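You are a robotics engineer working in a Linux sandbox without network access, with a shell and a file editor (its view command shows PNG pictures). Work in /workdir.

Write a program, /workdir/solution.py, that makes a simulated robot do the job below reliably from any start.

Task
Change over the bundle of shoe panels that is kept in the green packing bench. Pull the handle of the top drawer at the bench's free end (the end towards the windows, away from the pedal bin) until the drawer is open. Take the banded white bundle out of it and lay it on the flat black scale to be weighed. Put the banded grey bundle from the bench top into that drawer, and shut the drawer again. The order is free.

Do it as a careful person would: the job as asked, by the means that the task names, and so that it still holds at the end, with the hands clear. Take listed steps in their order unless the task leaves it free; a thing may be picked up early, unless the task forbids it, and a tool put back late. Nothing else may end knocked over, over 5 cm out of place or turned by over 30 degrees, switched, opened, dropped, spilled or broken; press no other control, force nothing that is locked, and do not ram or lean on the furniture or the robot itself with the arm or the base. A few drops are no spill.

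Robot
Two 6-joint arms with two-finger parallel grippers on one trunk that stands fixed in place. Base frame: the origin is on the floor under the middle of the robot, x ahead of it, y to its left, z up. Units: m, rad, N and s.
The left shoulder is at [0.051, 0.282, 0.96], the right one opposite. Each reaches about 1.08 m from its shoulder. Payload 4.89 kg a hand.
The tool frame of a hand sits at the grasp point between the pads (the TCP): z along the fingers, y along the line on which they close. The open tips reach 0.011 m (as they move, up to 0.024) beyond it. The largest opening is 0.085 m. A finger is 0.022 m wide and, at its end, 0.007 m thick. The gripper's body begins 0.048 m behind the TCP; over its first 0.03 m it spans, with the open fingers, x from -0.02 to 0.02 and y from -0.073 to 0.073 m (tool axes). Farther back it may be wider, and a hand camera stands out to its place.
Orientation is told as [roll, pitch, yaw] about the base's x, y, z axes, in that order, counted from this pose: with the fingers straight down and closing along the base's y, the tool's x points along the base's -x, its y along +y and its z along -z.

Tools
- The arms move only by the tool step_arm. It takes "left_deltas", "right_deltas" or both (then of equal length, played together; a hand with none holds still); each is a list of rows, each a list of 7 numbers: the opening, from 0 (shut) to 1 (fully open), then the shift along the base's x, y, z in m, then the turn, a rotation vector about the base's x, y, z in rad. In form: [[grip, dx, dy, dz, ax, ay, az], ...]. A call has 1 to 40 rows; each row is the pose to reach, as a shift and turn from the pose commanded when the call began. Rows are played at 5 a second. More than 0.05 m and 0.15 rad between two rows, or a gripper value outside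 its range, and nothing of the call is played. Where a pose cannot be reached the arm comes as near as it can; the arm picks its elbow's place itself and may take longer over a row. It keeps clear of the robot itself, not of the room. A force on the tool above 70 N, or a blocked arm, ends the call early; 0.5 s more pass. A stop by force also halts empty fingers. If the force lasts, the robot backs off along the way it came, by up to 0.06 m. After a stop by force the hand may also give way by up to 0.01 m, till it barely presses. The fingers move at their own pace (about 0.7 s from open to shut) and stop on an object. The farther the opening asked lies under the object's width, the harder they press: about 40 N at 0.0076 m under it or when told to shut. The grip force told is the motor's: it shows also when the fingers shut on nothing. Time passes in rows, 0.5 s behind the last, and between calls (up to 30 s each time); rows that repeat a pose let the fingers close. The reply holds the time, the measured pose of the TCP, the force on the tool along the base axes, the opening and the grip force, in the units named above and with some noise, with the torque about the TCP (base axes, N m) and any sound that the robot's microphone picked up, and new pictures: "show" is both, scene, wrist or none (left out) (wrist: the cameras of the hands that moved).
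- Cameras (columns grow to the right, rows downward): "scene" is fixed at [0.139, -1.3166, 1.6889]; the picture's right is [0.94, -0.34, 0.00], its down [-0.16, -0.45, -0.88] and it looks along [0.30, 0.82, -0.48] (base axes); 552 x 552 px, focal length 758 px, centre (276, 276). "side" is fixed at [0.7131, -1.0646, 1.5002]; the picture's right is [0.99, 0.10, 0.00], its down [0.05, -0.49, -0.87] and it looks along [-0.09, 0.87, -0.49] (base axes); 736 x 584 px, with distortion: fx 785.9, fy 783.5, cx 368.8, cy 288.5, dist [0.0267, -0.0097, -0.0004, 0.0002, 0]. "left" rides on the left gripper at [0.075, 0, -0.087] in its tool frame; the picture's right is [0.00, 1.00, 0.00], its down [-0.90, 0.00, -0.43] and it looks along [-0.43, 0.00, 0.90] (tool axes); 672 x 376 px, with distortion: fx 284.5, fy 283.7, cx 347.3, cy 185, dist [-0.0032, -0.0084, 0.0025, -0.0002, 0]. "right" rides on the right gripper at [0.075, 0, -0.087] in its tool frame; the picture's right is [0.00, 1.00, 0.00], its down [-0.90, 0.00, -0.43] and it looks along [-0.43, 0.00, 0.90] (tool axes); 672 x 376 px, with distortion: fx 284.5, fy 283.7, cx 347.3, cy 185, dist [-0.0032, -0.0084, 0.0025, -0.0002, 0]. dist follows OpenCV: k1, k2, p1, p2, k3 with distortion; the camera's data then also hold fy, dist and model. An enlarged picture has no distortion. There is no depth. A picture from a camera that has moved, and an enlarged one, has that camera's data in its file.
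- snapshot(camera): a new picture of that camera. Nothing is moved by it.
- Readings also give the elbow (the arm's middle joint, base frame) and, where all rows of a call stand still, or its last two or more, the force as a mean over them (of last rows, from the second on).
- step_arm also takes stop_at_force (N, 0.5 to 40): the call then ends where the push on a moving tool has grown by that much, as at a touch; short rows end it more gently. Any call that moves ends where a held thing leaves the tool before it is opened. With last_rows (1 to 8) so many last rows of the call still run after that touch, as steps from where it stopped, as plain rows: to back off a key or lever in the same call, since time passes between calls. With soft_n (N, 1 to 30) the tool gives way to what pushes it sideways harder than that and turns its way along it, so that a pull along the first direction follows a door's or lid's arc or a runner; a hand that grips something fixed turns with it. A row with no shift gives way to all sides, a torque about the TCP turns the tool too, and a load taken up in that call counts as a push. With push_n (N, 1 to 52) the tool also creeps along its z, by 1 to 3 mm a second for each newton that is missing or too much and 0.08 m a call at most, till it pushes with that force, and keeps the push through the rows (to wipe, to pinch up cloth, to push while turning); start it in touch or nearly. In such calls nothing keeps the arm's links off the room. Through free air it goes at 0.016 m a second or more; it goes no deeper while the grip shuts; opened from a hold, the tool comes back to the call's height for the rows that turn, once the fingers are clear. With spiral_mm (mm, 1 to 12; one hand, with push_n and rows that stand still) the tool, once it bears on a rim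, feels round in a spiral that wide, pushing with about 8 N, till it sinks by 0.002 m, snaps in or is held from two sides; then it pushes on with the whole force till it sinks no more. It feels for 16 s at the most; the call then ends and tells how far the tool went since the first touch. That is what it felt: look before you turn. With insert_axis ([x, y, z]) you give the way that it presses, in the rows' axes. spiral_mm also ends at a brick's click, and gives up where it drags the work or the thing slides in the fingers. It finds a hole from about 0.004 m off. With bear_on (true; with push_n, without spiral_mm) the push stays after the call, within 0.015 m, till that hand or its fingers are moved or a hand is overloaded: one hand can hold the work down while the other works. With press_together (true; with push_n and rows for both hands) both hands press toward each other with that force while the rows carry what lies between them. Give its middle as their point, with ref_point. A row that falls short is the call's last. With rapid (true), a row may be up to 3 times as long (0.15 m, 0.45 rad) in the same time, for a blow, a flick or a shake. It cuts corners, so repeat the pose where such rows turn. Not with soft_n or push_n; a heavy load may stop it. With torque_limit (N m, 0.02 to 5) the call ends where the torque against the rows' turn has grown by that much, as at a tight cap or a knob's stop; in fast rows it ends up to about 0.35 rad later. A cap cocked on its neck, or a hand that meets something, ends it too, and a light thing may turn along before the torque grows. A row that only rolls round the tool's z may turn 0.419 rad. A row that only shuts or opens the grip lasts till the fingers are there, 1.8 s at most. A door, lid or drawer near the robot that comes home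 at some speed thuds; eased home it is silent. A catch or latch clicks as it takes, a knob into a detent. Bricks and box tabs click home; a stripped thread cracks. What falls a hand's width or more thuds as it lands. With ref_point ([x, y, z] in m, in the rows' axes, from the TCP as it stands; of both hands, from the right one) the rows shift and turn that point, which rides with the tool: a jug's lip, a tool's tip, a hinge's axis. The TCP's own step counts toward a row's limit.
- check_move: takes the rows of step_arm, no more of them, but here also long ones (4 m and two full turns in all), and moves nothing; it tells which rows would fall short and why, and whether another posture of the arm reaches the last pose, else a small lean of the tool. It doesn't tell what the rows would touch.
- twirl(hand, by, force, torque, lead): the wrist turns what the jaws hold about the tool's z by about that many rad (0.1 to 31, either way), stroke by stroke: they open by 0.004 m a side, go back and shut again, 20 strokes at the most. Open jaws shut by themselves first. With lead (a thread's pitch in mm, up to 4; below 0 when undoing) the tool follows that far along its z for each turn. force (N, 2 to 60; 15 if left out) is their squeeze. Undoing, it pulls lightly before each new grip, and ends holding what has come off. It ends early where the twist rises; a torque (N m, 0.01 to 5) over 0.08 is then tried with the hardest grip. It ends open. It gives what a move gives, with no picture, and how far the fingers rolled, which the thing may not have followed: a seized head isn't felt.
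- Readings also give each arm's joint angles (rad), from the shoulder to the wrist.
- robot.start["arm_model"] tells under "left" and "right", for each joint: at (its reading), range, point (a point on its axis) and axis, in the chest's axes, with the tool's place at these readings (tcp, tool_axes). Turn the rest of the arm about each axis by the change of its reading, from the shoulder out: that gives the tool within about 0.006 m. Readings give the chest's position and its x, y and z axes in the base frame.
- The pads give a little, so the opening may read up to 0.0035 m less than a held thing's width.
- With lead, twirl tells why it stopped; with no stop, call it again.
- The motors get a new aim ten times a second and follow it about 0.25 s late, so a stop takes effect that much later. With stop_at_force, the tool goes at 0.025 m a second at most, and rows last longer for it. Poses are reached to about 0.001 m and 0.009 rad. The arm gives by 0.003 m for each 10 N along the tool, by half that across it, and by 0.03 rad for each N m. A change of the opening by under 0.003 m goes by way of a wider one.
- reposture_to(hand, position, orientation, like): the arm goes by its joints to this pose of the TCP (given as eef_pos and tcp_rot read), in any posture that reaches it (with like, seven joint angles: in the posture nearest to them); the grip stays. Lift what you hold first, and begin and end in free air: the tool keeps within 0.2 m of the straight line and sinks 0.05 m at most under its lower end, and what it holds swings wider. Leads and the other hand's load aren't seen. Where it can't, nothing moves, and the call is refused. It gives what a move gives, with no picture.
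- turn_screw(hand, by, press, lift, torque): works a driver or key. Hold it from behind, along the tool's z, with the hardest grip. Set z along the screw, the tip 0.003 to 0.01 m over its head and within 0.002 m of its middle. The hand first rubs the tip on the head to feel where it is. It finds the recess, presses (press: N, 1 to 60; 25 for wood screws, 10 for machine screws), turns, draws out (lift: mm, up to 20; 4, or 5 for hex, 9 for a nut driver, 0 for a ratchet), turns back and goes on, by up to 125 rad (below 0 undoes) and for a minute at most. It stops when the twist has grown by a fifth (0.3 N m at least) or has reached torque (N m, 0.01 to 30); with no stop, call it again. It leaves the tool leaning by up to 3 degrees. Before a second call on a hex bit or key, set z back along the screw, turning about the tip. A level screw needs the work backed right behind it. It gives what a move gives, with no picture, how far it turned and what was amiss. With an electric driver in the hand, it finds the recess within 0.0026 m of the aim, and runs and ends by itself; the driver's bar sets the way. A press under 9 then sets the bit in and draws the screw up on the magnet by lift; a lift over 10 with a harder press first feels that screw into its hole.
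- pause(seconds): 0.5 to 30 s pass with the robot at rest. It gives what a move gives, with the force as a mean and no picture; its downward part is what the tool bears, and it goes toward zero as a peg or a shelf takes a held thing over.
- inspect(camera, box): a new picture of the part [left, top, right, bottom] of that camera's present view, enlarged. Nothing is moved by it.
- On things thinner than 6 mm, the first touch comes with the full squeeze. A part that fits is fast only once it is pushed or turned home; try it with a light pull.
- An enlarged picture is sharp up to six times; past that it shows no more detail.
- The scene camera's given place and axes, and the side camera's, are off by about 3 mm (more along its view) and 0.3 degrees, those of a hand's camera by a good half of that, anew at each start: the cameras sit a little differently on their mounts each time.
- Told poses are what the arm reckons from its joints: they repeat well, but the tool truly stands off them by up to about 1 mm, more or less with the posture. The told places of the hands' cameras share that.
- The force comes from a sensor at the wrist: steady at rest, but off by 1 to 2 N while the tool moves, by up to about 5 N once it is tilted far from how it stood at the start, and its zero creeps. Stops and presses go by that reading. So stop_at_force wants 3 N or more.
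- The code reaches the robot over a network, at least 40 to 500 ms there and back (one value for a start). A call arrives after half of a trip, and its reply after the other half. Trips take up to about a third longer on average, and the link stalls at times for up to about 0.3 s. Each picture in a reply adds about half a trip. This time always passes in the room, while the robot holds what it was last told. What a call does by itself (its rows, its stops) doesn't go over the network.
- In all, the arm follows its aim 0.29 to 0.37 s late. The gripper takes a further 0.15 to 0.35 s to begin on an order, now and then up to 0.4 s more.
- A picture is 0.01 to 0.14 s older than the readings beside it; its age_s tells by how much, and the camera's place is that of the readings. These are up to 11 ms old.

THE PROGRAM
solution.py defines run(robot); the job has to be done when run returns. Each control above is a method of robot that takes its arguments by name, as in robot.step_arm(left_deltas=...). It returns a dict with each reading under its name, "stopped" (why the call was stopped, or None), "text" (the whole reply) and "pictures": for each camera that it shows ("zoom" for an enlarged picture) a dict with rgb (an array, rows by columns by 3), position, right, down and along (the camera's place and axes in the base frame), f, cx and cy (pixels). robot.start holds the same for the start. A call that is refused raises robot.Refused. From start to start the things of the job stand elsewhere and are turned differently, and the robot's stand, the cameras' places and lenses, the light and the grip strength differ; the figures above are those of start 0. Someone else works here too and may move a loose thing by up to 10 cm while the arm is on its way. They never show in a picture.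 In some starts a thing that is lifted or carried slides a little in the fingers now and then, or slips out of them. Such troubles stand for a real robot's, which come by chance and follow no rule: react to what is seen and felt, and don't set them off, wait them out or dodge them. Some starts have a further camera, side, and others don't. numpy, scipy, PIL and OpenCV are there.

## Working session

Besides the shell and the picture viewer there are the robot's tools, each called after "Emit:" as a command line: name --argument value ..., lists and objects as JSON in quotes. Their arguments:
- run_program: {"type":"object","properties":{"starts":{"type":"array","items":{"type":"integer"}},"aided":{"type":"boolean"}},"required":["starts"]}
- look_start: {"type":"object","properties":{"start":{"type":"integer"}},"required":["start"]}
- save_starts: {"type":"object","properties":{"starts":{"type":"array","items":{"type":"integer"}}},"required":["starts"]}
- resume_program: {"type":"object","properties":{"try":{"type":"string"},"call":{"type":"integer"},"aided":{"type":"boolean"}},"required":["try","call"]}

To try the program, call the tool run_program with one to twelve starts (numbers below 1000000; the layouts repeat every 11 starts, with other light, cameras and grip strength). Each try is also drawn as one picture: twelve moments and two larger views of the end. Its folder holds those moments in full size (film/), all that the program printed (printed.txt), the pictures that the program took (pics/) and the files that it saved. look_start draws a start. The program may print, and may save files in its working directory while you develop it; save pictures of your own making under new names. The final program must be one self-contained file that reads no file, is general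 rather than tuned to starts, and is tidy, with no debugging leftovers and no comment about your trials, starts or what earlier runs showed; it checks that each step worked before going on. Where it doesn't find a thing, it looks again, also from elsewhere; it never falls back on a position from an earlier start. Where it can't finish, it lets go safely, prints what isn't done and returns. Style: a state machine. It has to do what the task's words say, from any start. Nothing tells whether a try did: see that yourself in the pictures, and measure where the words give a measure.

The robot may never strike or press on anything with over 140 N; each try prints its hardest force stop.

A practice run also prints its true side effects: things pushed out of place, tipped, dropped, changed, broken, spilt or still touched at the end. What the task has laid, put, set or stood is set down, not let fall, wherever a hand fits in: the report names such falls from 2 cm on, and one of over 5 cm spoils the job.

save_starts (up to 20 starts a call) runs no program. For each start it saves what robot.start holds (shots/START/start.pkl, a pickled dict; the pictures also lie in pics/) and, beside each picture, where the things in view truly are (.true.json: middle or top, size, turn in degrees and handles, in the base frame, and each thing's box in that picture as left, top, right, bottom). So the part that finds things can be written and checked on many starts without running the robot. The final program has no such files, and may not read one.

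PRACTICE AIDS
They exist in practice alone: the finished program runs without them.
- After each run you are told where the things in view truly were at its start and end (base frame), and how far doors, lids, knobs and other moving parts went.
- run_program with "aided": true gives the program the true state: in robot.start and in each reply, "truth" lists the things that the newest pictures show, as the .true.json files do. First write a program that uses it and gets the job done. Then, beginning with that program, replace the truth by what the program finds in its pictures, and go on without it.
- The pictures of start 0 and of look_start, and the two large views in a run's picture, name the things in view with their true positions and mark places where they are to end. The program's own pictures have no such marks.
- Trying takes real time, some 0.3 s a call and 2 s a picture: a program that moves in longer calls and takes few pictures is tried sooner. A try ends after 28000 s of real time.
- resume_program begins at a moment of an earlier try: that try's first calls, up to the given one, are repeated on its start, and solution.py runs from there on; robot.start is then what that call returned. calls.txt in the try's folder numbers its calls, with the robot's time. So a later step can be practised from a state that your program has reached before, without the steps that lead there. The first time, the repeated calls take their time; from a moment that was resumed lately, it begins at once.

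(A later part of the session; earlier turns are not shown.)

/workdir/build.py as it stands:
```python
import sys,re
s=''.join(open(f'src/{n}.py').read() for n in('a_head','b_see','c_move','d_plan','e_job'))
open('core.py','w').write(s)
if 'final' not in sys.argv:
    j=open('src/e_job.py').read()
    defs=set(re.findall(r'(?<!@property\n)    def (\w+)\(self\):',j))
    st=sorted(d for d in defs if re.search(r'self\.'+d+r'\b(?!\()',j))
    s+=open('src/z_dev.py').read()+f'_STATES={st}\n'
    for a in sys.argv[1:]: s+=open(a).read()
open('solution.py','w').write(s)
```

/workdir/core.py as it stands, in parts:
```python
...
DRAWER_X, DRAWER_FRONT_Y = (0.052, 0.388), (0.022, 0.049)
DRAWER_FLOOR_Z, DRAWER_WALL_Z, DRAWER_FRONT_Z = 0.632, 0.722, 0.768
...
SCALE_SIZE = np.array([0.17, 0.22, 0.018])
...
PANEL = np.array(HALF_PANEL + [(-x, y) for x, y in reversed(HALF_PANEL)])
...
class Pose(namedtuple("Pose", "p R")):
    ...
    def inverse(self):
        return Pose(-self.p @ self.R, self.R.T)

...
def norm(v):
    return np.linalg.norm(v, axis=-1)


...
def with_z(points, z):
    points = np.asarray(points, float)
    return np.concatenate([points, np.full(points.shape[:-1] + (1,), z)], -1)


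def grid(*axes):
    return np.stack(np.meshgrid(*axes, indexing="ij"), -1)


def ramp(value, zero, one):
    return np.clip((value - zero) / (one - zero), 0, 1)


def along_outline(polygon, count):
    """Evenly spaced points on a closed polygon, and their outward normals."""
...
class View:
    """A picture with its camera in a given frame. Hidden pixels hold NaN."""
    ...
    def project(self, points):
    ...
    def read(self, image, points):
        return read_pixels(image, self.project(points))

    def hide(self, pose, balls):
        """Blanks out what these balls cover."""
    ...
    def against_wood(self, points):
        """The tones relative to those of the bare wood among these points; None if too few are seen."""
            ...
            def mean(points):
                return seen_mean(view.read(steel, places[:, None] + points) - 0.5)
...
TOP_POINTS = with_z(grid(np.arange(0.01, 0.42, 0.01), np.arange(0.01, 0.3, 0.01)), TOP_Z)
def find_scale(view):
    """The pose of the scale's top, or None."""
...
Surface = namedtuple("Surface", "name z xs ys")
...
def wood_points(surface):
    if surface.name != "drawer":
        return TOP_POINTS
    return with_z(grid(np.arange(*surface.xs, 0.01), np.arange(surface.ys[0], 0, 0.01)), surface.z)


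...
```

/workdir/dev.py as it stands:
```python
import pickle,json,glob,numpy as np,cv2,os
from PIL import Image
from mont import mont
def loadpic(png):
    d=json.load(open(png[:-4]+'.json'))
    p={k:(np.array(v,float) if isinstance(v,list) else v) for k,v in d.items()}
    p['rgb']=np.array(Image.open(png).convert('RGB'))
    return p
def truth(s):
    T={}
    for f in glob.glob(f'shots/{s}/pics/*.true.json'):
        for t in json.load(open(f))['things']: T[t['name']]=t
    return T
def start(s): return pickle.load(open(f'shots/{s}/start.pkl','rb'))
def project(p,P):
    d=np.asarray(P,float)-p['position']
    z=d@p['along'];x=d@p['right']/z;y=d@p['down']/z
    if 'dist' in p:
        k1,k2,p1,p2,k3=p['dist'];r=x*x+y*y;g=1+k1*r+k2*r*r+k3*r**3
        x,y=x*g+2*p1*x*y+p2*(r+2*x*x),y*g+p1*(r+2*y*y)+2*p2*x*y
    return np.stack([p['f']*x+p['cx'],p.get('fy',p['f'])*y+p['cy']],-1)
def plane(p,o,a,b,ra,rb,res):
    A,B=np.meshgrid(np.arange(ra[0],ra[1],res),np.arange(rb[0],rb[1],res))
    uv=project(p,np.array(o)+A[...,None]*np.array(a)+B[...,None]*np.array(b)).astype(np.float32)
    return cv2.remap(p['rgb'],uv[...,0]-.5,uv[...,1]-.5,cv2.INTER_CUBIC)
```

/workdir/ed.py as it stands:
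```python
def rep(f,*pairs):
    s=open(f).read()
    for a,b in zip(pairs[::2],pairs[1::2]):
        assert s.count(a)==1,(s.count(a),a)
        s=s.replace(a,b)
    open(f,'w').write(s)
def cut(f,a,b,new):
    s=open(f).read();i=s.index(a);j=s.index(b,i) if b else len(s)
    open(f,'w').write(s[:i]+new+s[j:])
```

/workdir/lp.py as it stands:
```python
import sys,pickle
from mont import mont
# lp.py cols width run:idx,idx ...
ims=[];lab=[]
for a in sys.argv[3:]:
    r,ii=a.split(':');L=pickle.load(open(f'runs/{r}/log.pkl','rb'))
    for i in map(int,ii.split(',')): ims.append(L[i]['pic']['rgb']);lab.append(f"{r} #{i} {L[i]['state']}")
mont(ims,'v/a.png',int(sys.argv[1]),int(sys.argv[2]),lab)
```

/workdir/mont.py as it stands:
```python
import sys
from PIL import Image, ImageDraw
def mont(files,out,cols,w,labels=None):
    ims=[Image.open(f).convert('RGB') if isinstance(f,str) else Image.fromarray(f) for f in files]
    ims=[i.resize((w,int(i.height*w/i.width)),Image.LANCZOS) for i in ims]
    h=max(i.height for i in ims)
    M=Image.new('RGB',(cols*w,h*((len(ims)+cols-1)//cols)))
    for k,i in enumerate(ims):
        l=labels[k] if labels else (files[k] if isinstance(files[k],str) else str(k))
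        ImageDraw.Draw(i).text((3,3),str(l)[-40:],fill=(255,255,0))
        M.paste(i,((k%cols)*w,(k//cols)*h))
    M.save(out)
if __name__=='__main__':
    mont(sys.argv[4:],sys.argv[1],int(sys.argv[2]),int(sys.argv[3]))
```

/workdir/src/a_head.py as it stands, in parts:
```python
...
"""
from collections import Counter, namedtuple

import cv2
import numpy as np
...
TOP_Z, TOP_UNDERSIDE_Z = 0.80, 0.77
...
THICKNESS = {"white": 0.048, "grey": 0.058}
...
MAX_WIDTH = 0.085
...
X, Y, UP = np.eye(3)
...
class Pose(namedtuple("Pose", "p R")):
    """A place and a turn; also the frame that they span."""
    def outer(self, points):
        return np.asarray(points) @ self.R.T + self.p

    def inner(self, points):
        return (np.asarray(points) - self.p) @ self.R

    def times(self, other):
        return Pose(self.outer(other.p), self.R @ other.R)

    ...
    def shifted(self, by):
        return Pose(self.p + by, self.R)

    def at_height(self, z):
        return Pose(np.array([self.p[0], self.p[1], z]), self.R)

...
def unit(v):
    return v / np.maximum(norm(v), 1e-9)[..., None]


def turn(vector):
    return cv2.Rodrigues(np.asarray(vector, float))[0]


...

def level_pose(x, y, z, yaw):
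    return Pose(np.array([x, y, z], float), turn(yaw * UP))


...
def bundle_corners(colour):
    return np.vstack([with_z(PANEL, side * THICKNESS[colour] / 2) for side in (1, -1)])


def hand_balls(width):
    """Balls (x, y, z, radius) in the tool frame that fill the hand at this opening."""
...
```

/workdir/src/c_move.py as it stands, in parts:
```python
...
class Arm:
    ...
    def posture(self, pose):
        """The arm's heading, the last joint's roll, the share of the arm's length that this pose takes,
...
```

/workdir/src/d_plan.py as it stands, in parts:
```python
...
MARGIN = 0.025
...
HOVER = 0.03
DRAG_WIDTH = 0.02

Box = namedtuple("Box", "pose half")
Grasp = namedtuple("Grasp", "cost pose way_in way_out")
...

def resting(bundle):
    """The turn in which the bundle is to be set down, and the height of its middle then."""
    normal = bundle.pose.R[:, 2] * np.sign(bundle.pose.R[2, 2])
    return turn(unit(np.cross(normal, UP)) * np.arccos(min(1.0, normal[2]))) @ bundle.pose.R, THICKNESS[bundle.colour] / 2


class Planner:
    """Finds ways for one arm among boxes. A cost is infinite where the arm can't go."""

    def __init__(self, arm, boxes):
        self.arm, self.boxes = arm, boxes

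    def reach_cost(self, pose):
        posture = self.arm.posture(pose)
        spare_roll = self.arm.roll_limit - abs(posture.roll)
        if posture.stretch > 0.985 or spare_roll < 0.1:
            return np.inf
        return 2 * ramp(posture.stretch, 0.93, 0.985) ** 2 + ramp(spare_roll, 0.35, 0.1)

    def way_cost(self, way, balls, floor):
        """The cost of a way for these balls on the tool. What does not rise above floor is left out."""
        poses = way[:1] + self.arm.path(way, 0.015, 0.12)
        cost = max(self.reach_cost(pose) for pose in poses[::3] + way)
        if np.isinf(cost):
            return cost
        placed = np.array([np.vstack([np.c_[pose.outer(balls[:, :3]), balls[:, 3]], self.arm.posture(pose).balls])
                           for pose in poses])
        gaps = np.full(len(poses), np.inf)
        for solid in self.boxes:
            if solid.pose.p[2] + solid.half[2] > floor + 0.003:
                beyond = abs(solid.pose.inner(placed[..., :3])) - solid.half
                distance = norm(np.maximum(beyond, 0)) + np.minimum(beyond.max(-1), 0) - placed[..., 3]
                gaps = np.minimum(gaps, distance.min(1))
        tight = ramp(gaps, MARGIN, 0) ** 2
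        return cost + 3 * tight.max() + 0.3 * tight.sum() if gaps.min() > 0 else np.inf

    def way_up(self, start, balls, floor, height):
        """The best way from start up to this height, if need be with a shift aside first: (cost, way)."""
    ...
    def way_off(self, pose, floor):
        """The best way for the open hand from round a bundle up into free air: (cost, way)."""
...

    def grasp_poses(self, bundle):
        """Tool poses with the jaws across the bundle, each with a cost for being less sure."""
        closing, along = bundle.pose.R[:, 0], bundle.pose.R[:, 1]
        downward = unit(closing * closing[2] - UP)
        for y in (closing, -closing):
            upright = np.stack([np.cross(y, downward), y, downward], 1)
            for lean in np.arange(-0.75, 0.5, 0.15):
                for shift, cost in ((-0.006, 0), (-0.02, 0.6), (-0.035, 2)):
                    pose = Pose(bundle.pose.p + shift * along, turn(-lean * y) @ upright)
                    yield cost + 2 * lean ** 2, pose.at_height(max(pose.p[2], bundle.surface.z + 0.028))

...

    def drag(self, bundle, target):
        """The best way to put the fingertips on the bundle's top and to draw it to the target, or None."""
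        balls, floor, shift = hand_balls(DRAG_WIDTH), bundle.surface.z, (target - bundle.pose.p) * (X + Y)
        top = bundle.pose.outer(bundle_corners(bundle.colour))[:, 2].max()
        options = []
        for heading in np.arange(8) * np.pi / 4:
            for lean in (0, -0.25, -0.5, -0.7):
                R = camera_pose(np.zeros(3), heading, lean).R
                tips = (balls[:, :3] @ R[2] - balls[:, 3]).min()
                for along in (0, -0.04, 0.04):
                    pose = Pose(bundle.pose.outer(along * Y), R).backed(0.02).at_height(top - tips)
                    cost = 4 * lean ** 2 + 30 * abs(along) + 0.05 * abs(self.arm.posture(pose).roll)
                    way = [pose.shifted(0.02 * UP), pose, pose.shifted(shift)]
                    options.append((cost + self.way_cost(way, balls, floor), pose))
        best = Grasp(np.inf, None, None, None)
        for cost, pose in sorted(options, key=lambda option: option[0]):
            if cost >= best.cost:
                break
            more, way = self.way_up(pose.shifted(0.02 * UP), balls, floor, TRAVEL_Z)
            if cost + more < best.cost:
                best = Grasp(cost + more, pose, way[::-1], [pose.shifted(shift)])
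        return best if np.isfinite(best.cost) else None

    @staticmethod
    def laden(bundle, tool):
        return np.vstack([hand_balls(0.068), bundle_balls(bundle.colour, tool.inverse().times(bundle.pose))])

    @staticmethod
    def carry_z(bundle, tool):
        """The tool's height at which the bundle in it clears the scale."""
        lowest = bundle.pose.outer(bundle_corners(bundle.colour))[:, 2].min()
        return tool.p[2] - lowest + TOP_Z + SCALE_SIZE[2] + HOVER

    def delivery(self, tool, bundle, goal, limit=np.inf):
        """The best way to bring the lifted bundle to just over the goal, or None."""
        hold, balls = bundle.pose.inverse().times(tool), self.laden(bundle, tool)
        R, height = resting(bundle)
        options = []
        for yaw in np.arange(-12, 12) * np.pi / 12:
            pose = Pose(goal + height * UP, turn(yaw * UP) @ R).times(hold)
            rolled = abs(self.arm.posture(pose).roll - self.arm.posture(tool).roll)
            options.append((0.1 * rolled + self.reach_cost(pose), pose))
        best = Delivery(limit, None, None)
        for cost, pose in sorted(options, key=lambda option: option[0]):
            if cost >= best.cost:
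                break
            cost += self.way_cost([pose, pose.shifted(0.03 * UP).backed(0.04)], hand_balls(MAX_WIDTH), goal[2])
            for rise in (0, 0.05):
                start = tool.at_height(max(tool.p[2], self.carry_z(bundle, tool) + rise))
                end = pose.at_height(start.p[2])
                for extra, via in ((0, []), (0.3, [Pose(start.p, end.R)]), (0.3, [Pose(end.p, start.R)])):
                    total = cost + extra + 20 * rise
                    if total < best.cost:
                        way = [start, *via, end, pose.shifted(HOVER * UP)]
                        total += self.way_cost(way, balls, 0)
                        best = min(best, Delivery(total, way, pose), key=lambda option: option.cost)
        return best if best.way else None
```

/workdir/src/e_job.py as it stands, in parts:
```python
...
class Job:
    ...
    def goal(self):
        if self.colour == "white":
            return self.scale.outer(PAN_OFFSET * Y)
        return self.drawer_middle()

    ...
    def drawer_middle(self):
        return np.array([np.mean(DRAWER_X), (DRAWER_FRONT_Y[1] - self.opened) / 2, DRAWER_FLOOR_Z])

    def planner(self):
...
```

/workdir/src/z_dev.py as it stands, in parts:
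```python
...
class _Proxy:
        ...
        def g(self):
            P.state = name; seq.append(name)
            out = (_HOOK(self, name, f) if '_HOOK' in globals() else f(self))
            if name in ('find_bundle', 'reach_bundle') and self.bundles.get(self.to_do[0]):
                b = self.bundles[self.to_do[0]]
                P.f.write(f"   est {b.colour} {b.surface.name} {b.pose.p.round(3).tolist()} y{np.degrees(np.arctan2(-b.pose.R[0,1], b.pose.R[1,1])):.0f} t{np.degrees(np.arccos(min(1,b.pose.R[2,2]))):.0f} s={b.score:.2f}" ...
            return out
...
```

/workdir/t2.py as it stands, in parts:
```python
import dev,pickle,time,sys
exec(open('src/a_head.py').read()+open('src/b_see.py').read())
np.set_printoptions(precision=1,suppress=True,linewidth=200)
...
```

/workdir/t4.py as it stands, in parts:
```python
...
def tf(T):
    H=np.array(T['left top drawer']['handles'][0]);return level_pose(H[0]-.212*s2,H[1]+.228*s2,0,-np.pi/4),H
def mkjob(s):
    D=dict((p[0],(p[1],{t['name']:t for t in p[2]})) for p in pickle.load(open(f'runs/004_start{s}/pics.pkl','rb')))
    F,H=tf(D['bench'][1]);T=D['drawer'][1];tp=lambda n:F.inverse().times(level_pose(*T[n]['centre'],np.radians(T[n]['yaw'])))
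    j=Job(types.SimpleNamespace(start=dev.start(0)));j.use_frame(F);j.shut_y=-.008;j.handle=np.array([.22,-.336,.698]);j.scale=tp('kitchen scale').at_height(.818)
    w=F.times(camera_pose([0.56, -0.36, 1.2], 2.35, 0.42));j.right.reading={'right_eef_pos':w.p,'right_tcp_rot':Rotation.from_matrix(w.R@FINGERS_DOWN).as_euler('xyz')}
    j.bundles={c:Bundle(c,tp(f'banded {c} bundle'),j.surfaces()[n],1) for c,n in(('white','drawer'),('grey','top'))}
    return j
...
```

View /workdir/v/a.png

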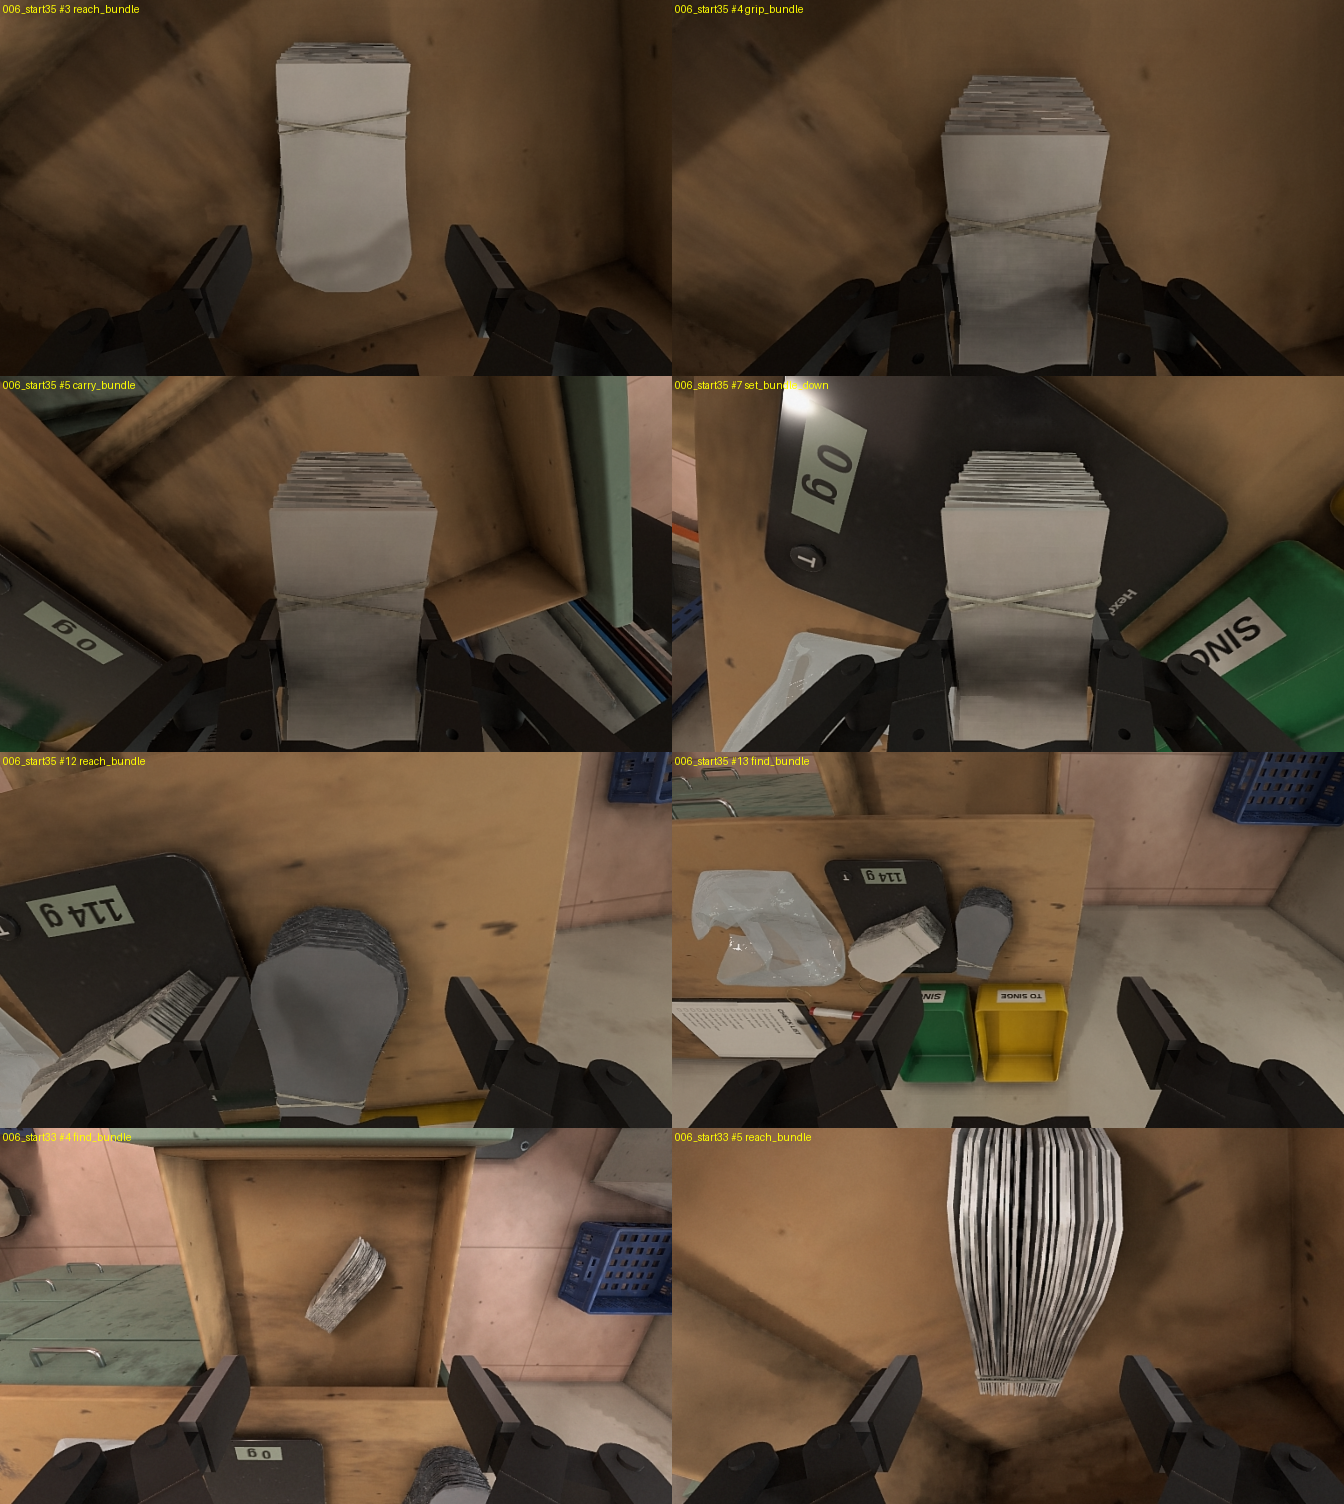

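```bash
cd /workdir; nproc; cp -r src src_v1; python3 - <<'E'
from ed import *
cut('src/d_plan.py','def resting(bundle):','class Planner','''def on_edge(bundle):
    return abs(bundle.pose.R[2, 0]) > abs(bundle.pose.R[2, 2])


def closing_axis(bundle):
    return bundle.pose.R[:, 2 if on_edge(bundle) else 0]


def lowest(bundle):
    return bundle.pose.outer(bundle_corners(bundle.colour))[:, 2].min()


def squeezed(bundle, tool):
    """The bundle as the jaws of the tool at this pose will set it straight."""
    across = tool.R[:, 1]
    R = turn(aligning(closing_axis(bundle), across)) @ bundle.pose.R
    return bundle._replace(pose=Pose(bundle.pose.p - tool.inner(bundle.pose.p)[1] * across, R))


def resting(bundle):
    """The poses, over the origin, in which the bundle may be let go: flat, or else tipped so far that it sinks flat."""
    if on_edge(bundle):
        upright = turn(aligning(bundle.pose.R[:, 0], UP)) @ bundle.pose.R
        turns = [turn(side * TIPPING_ANGLE * upright[:, 1]) @ upright for side in (1, -1)]
    else:
        turns = [turn(aligning(bundle.pose.R[:, 2], UP)) @ bundle.pose.R]
    return [Pose(-(bundle_corners(bundle.colour) @ R[2]).min() * UP, R) for R in turns]


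''')
rep('src/d_plan.py','DRAG_WIDTH = 0.02\n','DRAG_WIDTH = 0.02\nTIPPING_ANGLE = 0.9\n')
rep('src/a_head.py','def level_pose(','''def aligning(axis, line):
    """The least turn, as a rotation vector, that lays the axis along the line."""
    cosine = axis @ line
    return np.sign(cosine) * unit(np.cross(axis, line)) * np.arccos(min(1.0, abs(cosine)))


def level_pose(''')
cut('src/d_plan.py','    def grasp_poses(','    def drag(','''    @staticmethod
    def grasp_poses(bundle):
        """Tool poses with the jaws across the bundle, each with a cost for being less sure."""
        closing, along = closing_axis(bundle), bundle.pose.R[:, 1]
        downward = unit(closing * closing[2] - UP)
        heights = {0.016: 0} if on_edge(bundle) else {0: 0, THICKNESS[bundle.colour] / 2 - 0.014: 0.7}
        shifts = {-0.006: 0, -0.02: 0.3, -0.035: 0.8, -0.05: 1.6, 0.012: 1.2, 0.03: 3}
        for y, lean, roll in product((closing, -closing), np.arange(-0.75, 0.5, 0.15), (0, 0.15, -0.15, 0.3, -0.3)):
            R = turn(roll * along) @ turn(-lean * y) @ np.stack([np.cross(y, downward), y, downward], 1)
            for shift, height in product(shifts, heights):
                pose = Pose(bundle.pose.p + shift * along + height * UP, R)
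                yield (2 * lean ** 2 + 6 * abs(roll) + shifts[shift] + heights[height],
                       pose.at_height(max(pose.p[2], bundle.surface.z + 0.028 + 0.015 * abs(R[2, 1]))))

    def grasp(self, bundle, goal):
        """The best grasp of the bundle from which it can be set down at the goal, or None."""
        floor, open_hand = bundle.surface.z, hand_balls(MAX_WIDTH)
        options = [(cost + self.way_cost([pose], open_hand, floor), cost, pose) for cost, pose in self.grasp_poses(bundle)]
        best = Grasp(np.inf, None, None, None)
        for least, cost, pose in sorted(options, key=lambda option: option[0])[:150]:
            if 1.3 * least >= best.cost:
                break
            cost_in, way_in = self.way_off(pose, floor)
            if cost + cost_in >= best.cost:
                continue
            held = squeezed(bundle, pose)
            height = self.carry_z(held, pose)
            cost_out, way_out = self.way_up(pose.shifted(0.02 * UP), self.laden(held, pose), floor, height)
            cost += cost_in + cost_out
            if cost < best.cost:
                lifted = held._replace(pose=held.pose.shifted(way_out[-1].p - pose.p))
                delivery = self.delivery(way_out[-1], lifted, goal, best.cost - cost)
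                if delivery:
                    best = Grasp(cost + delivery.cost, pose, way_in[::-1], way_out)
        return best if np.isfinite(best.cost) else None

''')
rep('src/d_plan.py','''        lowest = bundle.pose.outer(bundle_corners(bundle.colour))[:, 2].min()
        return tool.p[2] - lowest + TOP_Z''','''        return tool.p[2] - lowest(bundle) + TOP_Z''',
'''        R, height = resting(bundle)
        options = []
        for yaw in np.arange(-12, 12) * np.pi / 12:
            pose = Pose(goal + height * UP, turn(yaw * UP) @ R).times(hold)
            rolled = abs(self.arm.posture(pose).roll - self.arm.posture(tool).roll)
            options.append((0.1 * rolled + self.reach_cost(pose), pose))
''','''        roll, options = self.arm.posture(tool).roll, []
        for rest, yaw in product(resting(bundle), np.arange(-12, 12) * np.pi / 12):
            pose = level_pose(*goal, yaw).times(rest).times(hold)
            options.append((0.1 * abs(self.arm.posture(pose).roll - roll) + self.reach_cost(pose), pose))
''')
rep('src/a_head.py','from collections import Counter, namedtuple\n','from collections import Counter, namedtuple\nfrom itertools import product\n')
E
python3 build.py
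cat > t5.py <<'E'
from t4 import *
import sys
from multiprocessing import Pool
def desc(j,b,g): return g and (round(float(g.cost),1),'lean',round(float(g.pose.R[2,0]),2),'roll',round(float(g.pose.R[2,1]),2),b.pose.inner(g.pose.p)[1:].round(3).tolist(),len(g.way_in),len(g.way_out))
def nominal(s):
    j=mkjob(s);o=f'{s%11}'
    for c in('white','grey'):
        j.to_do=[c];t=time.process_time();b=j.bundles[c];g=j.planner().grasp(b,j.goal())
        o+=f'  {c} {time.process_time()-t:.1f}s {desc(j,b,g)}'
        j.bundles[c]=b._replace(pose=level_pose(*j.goal()+.024*UP,1.9))
    return o
if __name__=='__main__':
    with Pool() as P: print('\n'.join(P.map(nominal,range(22,33))))
E
time python3 t5.py
```

```text
2
0  white 4.3s (4.8, 'lean', -0.29, 'roll', 0.15, [-0.02, 0.006], 2, 3)  grey 0.5s (0.0, 'lean', 0.0, 'roll', 0.0, [-0.006, 0.0], 2, 2)
1  white 19.5s (4.2, 'lean', 0.56, 'roll', 0.0, [-0.035, 0.004], 2, 3)  grey 0.5s (0.0, 'lean', 0.0, 'roll', 0.0, [-0.006, 0.0], 2, 2)
2  white 0.9s (0.7, 'lean', -0.15, 'roll', -0.0, [-0.02, 0.004], 2, 2)  grey 0.5s (0.1, 'lean', 0.0, 'roll', 0.0, [-0.006, 0.0], 2, 2)
3  white 3.7s (2.0, 'lean', 0.56, 'roll', 0.0, [-0.006, 0.004], 2, 3)  grey 0.5s (0.0, 'lean', 0.0, 'roll', 0.0, [-0.006, 0.0], 2, 2)
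4  white 0.8s (0.4, 'lean', 0.3, 'roll', 0.0, [-0.006, 0.004], 2, 2)  grey 0.5s (0.0, 'lean', 0.0, 'roll', 0.0, [-0.006, 0.0], 2, 2)
5  white 1.5s (0.4, 'lean', 0.3, 'roll', 0.0, [-0.006, 0.004], 2, 2)  grey 0.5s (0.0, 'lean', 0.0, 'roll', 0.0, [-0.006, 0.0], 2, 2)
6  white 0.7s (1.0, 'lean', 0.56, 'roll', 0.0, [-0.006, 0.004], 2, 3)  grey 0.5s (0.0, 'lean', 0.0, 'roll', 0.0, [-0.006, 0.0], 2, 2)
7  white 1.0s (1.1, 'lean', 0.3, 'roll', 0.0, [-0.02, 0.004], 2, 2)  grey 0.4s (0.0, 'lean', 0.0, 'roll', 0.0, [-0.006, 0.0], 2, 2)
8  white 0.9s (0.1, 'lean', 0.15, 'roll', -0.0, [-0.006, 0.004], 2, 2)  grey 0.5s (0.0, 'lean', 0.0, 'roll', 0.0, [-0.006, 0.0], 2, 2)
9  white 0.9s (1.4, 'lean', -0.29, 'roll', 0.15, [-0.006, 0.006], 2, 2)  grey 0.4s (0.0, 'lean', 0.0, 'roll', 0.0, [-0.006, 0.0], 2, 2)
10  white 8.5s (7.5, 'lean', 0.28, 'roll', 0.3, [-0.006, 0.008], 3, 3)  grey 0.5s (0.0, 'lean', 0.0, 'roll', 0.0, [-0.006, 0.0], 2, 2)
real	0m25.538s
user	0m48.790s
sys	0m0.140s
```

```bash
cd /workdir; python3 - <<'E'
from ed import *
rep('src/d_plan.py','''    def carry_z(bundle, tool):
        """The tool's height at which the bundle in it clears the scale."""
        return tool.p[2] - lowest(bundle) + TOP_Z + SCALE_SIZE[2] + HOVER
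''','''    def carry_z(bundle, tool, goal):
        """The tool's height at which the bundle in it clears the ground on its way to the goal."""
        ground = TOP_Z + SCALE_SIZE[2] if max(bundle.pose.p[2], goal[2]) > DRAWER_WALL_Z else DRAWER_FLOOR_Z
        return tool.p[2] - lowest(bundle) + ground + HOVER
''','self.carry_z(held, pose)','self.carry_z(held, pose, goal)','self.carry_z(bundle, tool) + rise','self.carry_z(bundle, tool, goal) + rise',
'''        tight = ramp(gaps, MARGIN, 0) ** 2
        return cost + 3 * tight.max()''','''        tight = ramp(gaps, MARGIN, 0) ** 3
        return cost + 6 * tight.max()''')
E
python3 build.py
cat > t6.py <<'E'
from t5 import *
def nominal(s):
    j=mkjob(s);j.to_do=['white'];b=j.bundles['white'];t=time.process_time()
    return f"{s%11} {desc(j,b,j.planner().grasp(b,j.goal()))} {desc(j,b,j.planner().grasp(b,j.drawer_middle()))} {time.process_time()-t:.0f}s"
def rnd(k):
    r=np.random.default_rng(k);j=mkjob(22+k%11);j.to_do=['white'];b=j.bundles['white']
    while 1:
        p=Pose(b.pose.p+r.uniform(.03,.1)*turn(r.uniform(0,7)*UP)@X,turn(r.uniform(-.3,.3)*UP)@b.pose.R);c=p.outer(bundle_corners('white'))
        gap=min(c[:,0].min()-.052,.388-c[:,0].max(),c[:,1].min()+.279)
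        if gap>.003: break
    b=b._replace(pose=p);t=time.process_time();g=j.planner().grasp(b,j.drawer_middle())
    return g.cost if g else 99,f"{k} {p.p[:2].round(3)} yaw {np.degrees(np.arctan2(p.R[1,0],p.R[0,0])):.0f} gap {gap:.3f} {desc(j,b,g)} {time.process_time()-t:.0f}s"
if __name__=='__main__':
    with Pool() as P:
        print('\n'.join(P.map(nominal,(22,23,25,32))))
        R=P.map(rnd,range(44));print(np.sort([r[0] for r in R]).round(0));print('\n'.join(r[1] for r in R if r[0]>8))
E
time python3 t6.py
```

```text
0 (5.1, 'lean', -0.28, 'roll', 0.3, [-0.02, 0.008], 2, 3) (5.3, 'lean', -0.28, 'roll', 0.3, [-0.035, 0.008], 2, 3) 11s
1 (4.8, 'lean', 0.56, 'roll', 0.0, [-0.035, 0.004], 2, 3) (5.4, 'lean', 0.29, 'roll', 0.15, [-0.035, 0.006], 2, 3) 43s
3 (2.3, 'lean', 0.56, 'roll', 0.0, [-0.006, 0.004], 2, 2) (0.8, 'lean', 0.56, 'roll', 0.0, [-0.006, 0.004], 2, 2) 5s
10 (7.5, 'lean', 0.28, 'roll', 0.3, [-0.006, 0.008], 3, 3) (1.2, 'lean', 0.0, 'roll', 0.0, [-0.006, 0.004], 3, 2) 10s
[ 0.  0.  0.  0.  0.  0.  0.  0.  0.  0.  0.  0.  0.  0.  0.  0.  0.  0.  0.  0.  0.  0.  1.  1.  1.  1.  1.  1.  1.  1.  1.  2.  2.  2.  2.  3.  3.  4.  4.  6.  7. 99. 99. 99.]
10 [ 0.3  -0.01] yaw 68 gap 0.018 None 0s
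22 [ 0.13 -0.01] yaw 132 gap 0.012 None 1s
28 [ 0.33 -0.07] yaw 3 gap 0.018 None 1s
real	1m14.055s
user	2m5.901s
sys	0m0.218s
```

```bash
cd /workdir; cat > lg.py <<'E'
from core import *
import pickle,glob,time
from mont import mont
np.set_printoptions(precision=3,suppress=True,linewidth=200)
def load(r):
    L=pickle.load(open(f'{r}/log.pkl' if r.startswith('runs') else f'runs/{r}/log.pkl','rb'));T={}
    for l in L:
        l['now']={t['name']:t for t in l['truth'] or []};T.update(l['now']);l['T']=dict(T)
    return L
def view(l):
    v=View(l['pic'],Pose(*l['frame']));v.hide(Pose(*l['left']),hand_balls(l['lw']))
    if l['cam']=='right': v.hide(Pose(*l['right']),hand_balls(l['rw']))
    return v
def tpose(l,n):
    t=l['T'].get(n) or l['T'].get(f'banded {n} bundle')
    return t and Pose(*l['frame']).inverse().times(level_pose(*t['centre'],np.radians(t['yaw'])))
def yaw(p): return round(float(np.degrees(np.arctan2(-p.R[0,1],p.R[1,1]))))
def draw(v,pose,colour,im=None,col=(255,0,0)):
    im=v.picture['rgb'].copy() if im is None else im
    px=np.int32(v.project(pose.outer(bundle_corners(colour))).round());n=len(px)//2
    cv2.polylines(im,[px[:n],cv2.convexHull(px)],True,col,1);return im
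E
python3 - <<'E'
from lg import *
for r in ('006_start34','006_start35','006_start43','006_start33'):
    L=load(r);k=0
    for i,l in enumerate(L[:22]):
        if i and l['state'] in('find_bundle','carry_bundle','set_bundle_down') and (l['cam']=='right' or l['left'][0][2]>1.1 or l['state']=='set_bundle_down'):
            s=find_scale(view(l));t=tpose(l,'kitchen scale');k+=1
            if k<7: print(r,i,l['state'],l['cam'],s and ((s.p-t.p)[:2],yaw(s)-yaw(t)))
E
python3 lp.py 2 672 006_start34:8,9,10,11
```

```text
006_start34 8 carry_bundle right (array([-0.005, -0.001]), 0)
006_start34 9 set_bundle_down left None
006_start34 10 set_bundle_down right (array([-0.005, -0.002]), 0)
006_start34 11 find_bundle left (array([ 0.003, -0.   ]), 180)
006_start34 15 carry_bundle right (array([-0.005, -0.001]), 0)
006_start34 16 set_bundle_down left None
006_start35 6 carry_bundle right (array([-0.002,  0.001]), 0)
006_start35 7 set_bundle_down left None
006_start35 8 set_bundle_down right (array([-0.001,  0.002]), 1)
006_start35 9 find_bundle left (array([-0.002, -0.001]), 0)
006_start35 10 find_bundle left (array([-0.001, -0.001]), 0)
006_start35 11 find_bundle left (array([-0.002, -0.004]), 0)
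006_start43 8 carry_bundle right None
006_start43 9 set_bundle_down left None
006_start43 10 set_bundle_down right None
006_start43 11 find_bundle left (array([0.   , 0.001]), 0)
006_start43 12 find_bundle left (array([0.   , 0.001]), 0)
006_start43 16 set_bundle_down left None
006_start33 10 carry_bundle right (array([-0.005,  0.004]), 0)
006_start33 11 set_bundle_down left None
006_start33 12 set_bundle_down right (array([-0.005,  0.004]), 0)
006_start33 13 find_bundle left (array([-0.001,  0.   ]), 0)
006_start33 15 find_bundle left (array([-0.001,  0.001]), 0)
006_start33 17 find_bundle left (array([-0.001,  0.001]), 0)
```

View /workdir/v/a.png

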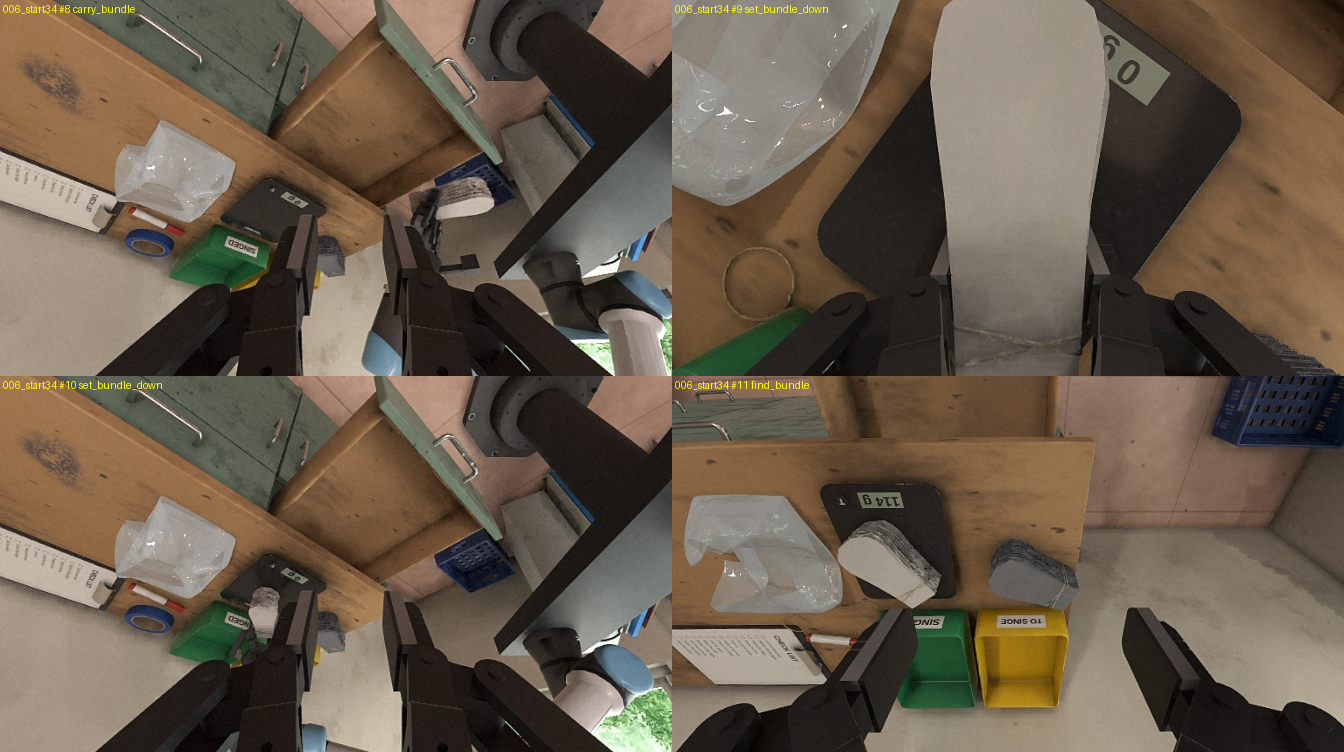

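```bash
cd /workdir; cat t2.py | head -30; cat > t7.py <<'E'
from lg import *
from t4 import tf
def old(s):
    P=pickle.load(open(f'runs/004_start{s}/pics.pkl','rb'));D=dict((p[0],(p[1],{t['name']:t for t in p[2]})) for p in P);F,H=tf(D['bench'][1]);T={};out=[]
    for k,(pic,t) in D.items():
        T.update(t);out.append((k,View(pic,F),dict(T=dict(T),now=t,frame=F)))
    return out
def stats(v,l,c):
    p=tpose(l,c);t=l['T'][f'banded {c} bundle']
    S=Surface('drawer',.632,DRAWER_X,(-.279,.06)) if p.p[2]<.75 else Surface('top',.8,0,0)
    tones=v.against_wood(wood_points(S))
    if tones is None: return
    g=np.log(np.float32(v.picture['rgb']).mean(2)+5);rough=abs(cv2.GaussianBlur(g,(0,0),.7)-cv2.GaussianBlur(g,(0,0),2))
    px=np.int32(v.project(p.outer(bundle_corners(c))));m=np.zeros(g.shape,np.uint8);h=m.copy();cv2.fillPoly(m,[px[:12]],1);cv2.fillPoly(h,[cv2.convexHull(px)],1)
    side=cv2.erode(h-m*h,np.ones((7,7)))>0;side&=np.isfinite(tones[...,0])
    pts=p.outer(with_z(np.vstack([along_outline(PANEL*k,40)[0] for k in(.2,.4,.6)]),THICKNESS[c]/2))
    if t['tilt']>45: pts=Pose(p.p,turn(np.pi/2*UP)@p.R).outer(with_z(np.vstack([along_outline(PANEL*k,40)[0] for k in(.2,.4,.6)]),THICKNESS[c]/2))
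    f=v.read(tones,pts)
    if np.isfinite(f[:,0]).mean()<.6: return
    return f"{c} z{p.p[2]:.2f} d{norm(v.camera.p-p.p):.2f} t{t['tilt']} L{np.nanmedian(f[:,0]):.2f} r{1000*np.nanmedian(v.read(rough,pts)):.0f}"+(f" | side L{np.median(tones[side],0).round(2)} r{1000*np.median(rough[side]):.0f}" if side.sum()>80 else '')
if __name__=='__main__':
  for s in range(22,33):
    o=[]
    for k,v,l in old(s):
        if k in('bench','drawer'): o.append(stats(v,l,'grey' if k=='bench' else 'white'))
    v=old(s)[0][1];sc=find_scale(v);print(s,o,'scale',sc and np.nanpercentile(v.read(v.against_wood(TOP_POINTS),sc.outer(grid(np.linspace(-.07,.07,9),np.linspace(-.05,.09,9),[0]).reshape(-1,3)))[:,0],[50,90]).round(2))
  for r,ii in(('006_start33',(4,5,6,13,15)),('006_start34',(11,12)),('006_start35',(3,9))):
    L=load(r)
    for i in ii: print(r,i,stats(view(L[i]),L[i],'white'))
E
python3 t7.py
```

```text
import dev,pickle,time,sys
exec(open('src/a_head.py').read()+open('src/b_see.py').read())
np.set_printoptions(precision=1,suppress=True,linewidth=200)
s2=2**-.5
def tf(T):
    H=np.array(T['left top drawer']['handles'][0]);return level_pose(H[0]-.212*s2,H[1]+.228*s2,0,-np.pi/4),H
def err(a,b):
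    if a is None:return None
    d=b.inverse().times(a);return np.array([*d.p[:2]*1000,np.degrees(np.arctan2(d.R[1,0],d.R[0,0]))])
if __name__=='__main__':
  for s in range(0,20,2):
    S=dev.start(s);F,H=tf(dev.truth(s));o=[]
    for c in('left','right','scene','side'):
        v=View(S['pictures'][c],BASE)
        for h in('left','right'):v.hide(Pose(np.array(S[h+'_eef_pos']),FINGERS_DOWN),hand_balls(.085))
        e=err(find_corner(v),F);o.append(None if e is None else e.round())
    print(s,*o)
  for s in range(22,33):
    D=dict((p[0],(p[1],{t['name']:t for t in p[2]})) for p in pickle.load(open(f'runs/004_start{s}/pics.pkl','rb')))
    F,H=tf(D['bench'][1]);t0=time.time()
    v=View(D['bench'][0],F.times(level_pose(.01,-.008,0,.02)));G=refine_corner(v);v.reframe(G)
    h=find_handle([v,View(D['h1'][0],G)],np.array([.22,-.008,.70]),(.05,.009,.024))
    o=[err(G,F),(G.outer(h)-H)@F.R*1000]
    T=D['drawer'][1];tp=lambda n:level_pose(*T[n]['centre'],np.radians(T[n]['yaw']))
    ob=View(D['obs'][0],G)
    for w in(v,ob):o.append(err(G.times(find_scale(w)),tp('kitchen scale')))
    print(s,*o);o=[]
    top=Surface('top',.8,(0,.5),(0,.33));dr=Surface('drawer',.632,DRAWER_X,(-.28,.05))
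    for w,c,su in((v,'grey',top),(ob,'grey',top),(View(D['drawer'][0],G),'white',dr),(ob,'white',dr),(v,'white',top),(ob,'grey',dr)):
        b=find_flat_bundle(w,c,su);o.append(None if b is None else f"{err(G.times(b.pose),tp(f'banded {c} bundle'))} {b.score:.2f}")
22 ['grey z0.83 d0.43 t0 L-0.01 r2 | side L[-0.54 -0.24 -0.34] r46', 'white z0.66 d0.45 t0 L0.46 r2 | side L[-0.01 -0.19 -0.28] r40'] scale [-0.84 -0.82]
23 ['grey z0.83 d0.46 t0 L0.03 r3 | side L[-0.45 -0.24 -0.35] r25', 'white z0.66 d0.41 t0 L0.60 r2'] scale [-0.88 -0.85]
24 ['grey z0.83 d0.41 t0 L-0.03 r3 | side L[-0.69 -0.24 -0.37] r53', 'white z0.66 d0.43 t0 L0.94 r2 | side L[ 0.49 -0.25 -0.34] r44'] scale [-0.98 -0.91]
25 ['grey z0.83 d0.39 t0 L0.03 r2 | side L[-0.49 -0.23 -0.35] r48', 'white z0.66 d0.44 t0 L0.64 r2 | side L[ 0.22 -0.19 -0.29] r57'] scale [-0.89 -0.86]
26 ['grey z0.83 d0.46 t0 L0.05 r4 | side L[-0.46 -0.26 -0.36] r27', 'white z0.66 d0.44 t0 L0.78 r3 | side L[ 0.3  -0.22 -0.3 ] r37'] scale [-0.83 -0.79]
27 ['grey z0.83 d0.40 t0 L-0.09 r6 | side L[-0.68 -0.21 -0.34] r45', 'white z0.66 d0.41 t0 L0.79 r4'] scale [-0.8  -0.76]
28 ['grey z0.83 d0.39 t0 L-0.11 r3 | side L[-0.87 -0.15 -0.3 ] r48', 'white z0.66 d0.45 t0 L0.73 r1 | side L[ 0.24 -0.2  -0.29] r38'] scale [-0.74 -0.7 ]
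29 ['grey z0.83 d0.40 t0 L-0.07 r3 | side L[-0.66 -0.2  -0.34] r43', 'white z0.66 d0.40 t0 L0.69 r1'] scale [-0.81 -0.78]
30 ['grey z0.83 d0.46 t0 L-0.05 r4 | side L[-0.64 -0.23 -0.34] r47', 'white z0.66 d0.42 t0 L0.72 r3'] scale [-0.77 -0.74]
31 ['grey z0.83 d0.39 t0 L0.04 r8 | side L[-0.52 -0.19 -0.32] r39', 'white z0.66 d0.42 t0 L0.79 r4'] scale [-0.91 -0.86]
32 ['grey z0.83 d0.41 t0 L0.02 r3 | side L[-0.53 -0.24 -0.36] r42', 'white z0.66 d0.43 t0 L0.80 r2 | side L[ 0.36 -0.23 -0.31] r44'] scale [-0.88 -0.85]
006_start33 4 white z0.67 d0.44 t90 L0.30 r48
006_start33 5 white z0.67 d0.15 t90 L0.04 r220 | side L[ 0.15 -0.22 -0.3 ] r118
006_start33 6 white z0.67 d0.44 t90 L0.29 r50
006_start33 13 white z0.85 d0.43 t90 L0.04 r54 | side L[-0.83 -0.18 -0.29] r30
006_start33 15 white z0.85 d0.48 t90 L0.09 r50 | side L[-0.8  -0.18 -0.29] r27
006_start34 11 white z0.84 d0.49 t0 L0.54 r4 | side L[-0.06 -0.23 -0.29] r57
006_start34 12 white z0.84 d0.17 t0 L0.47 r3
006_start35 3 white z0.66 d0.17 t0 L0.76 r2 | side L[ 0.44 -0.21 -0.31] r42
006_start35 9 white z0.84 d0.48 t0 L0.50 r2 | side L[-0.01 -0.24 -0.3 ] r51
```

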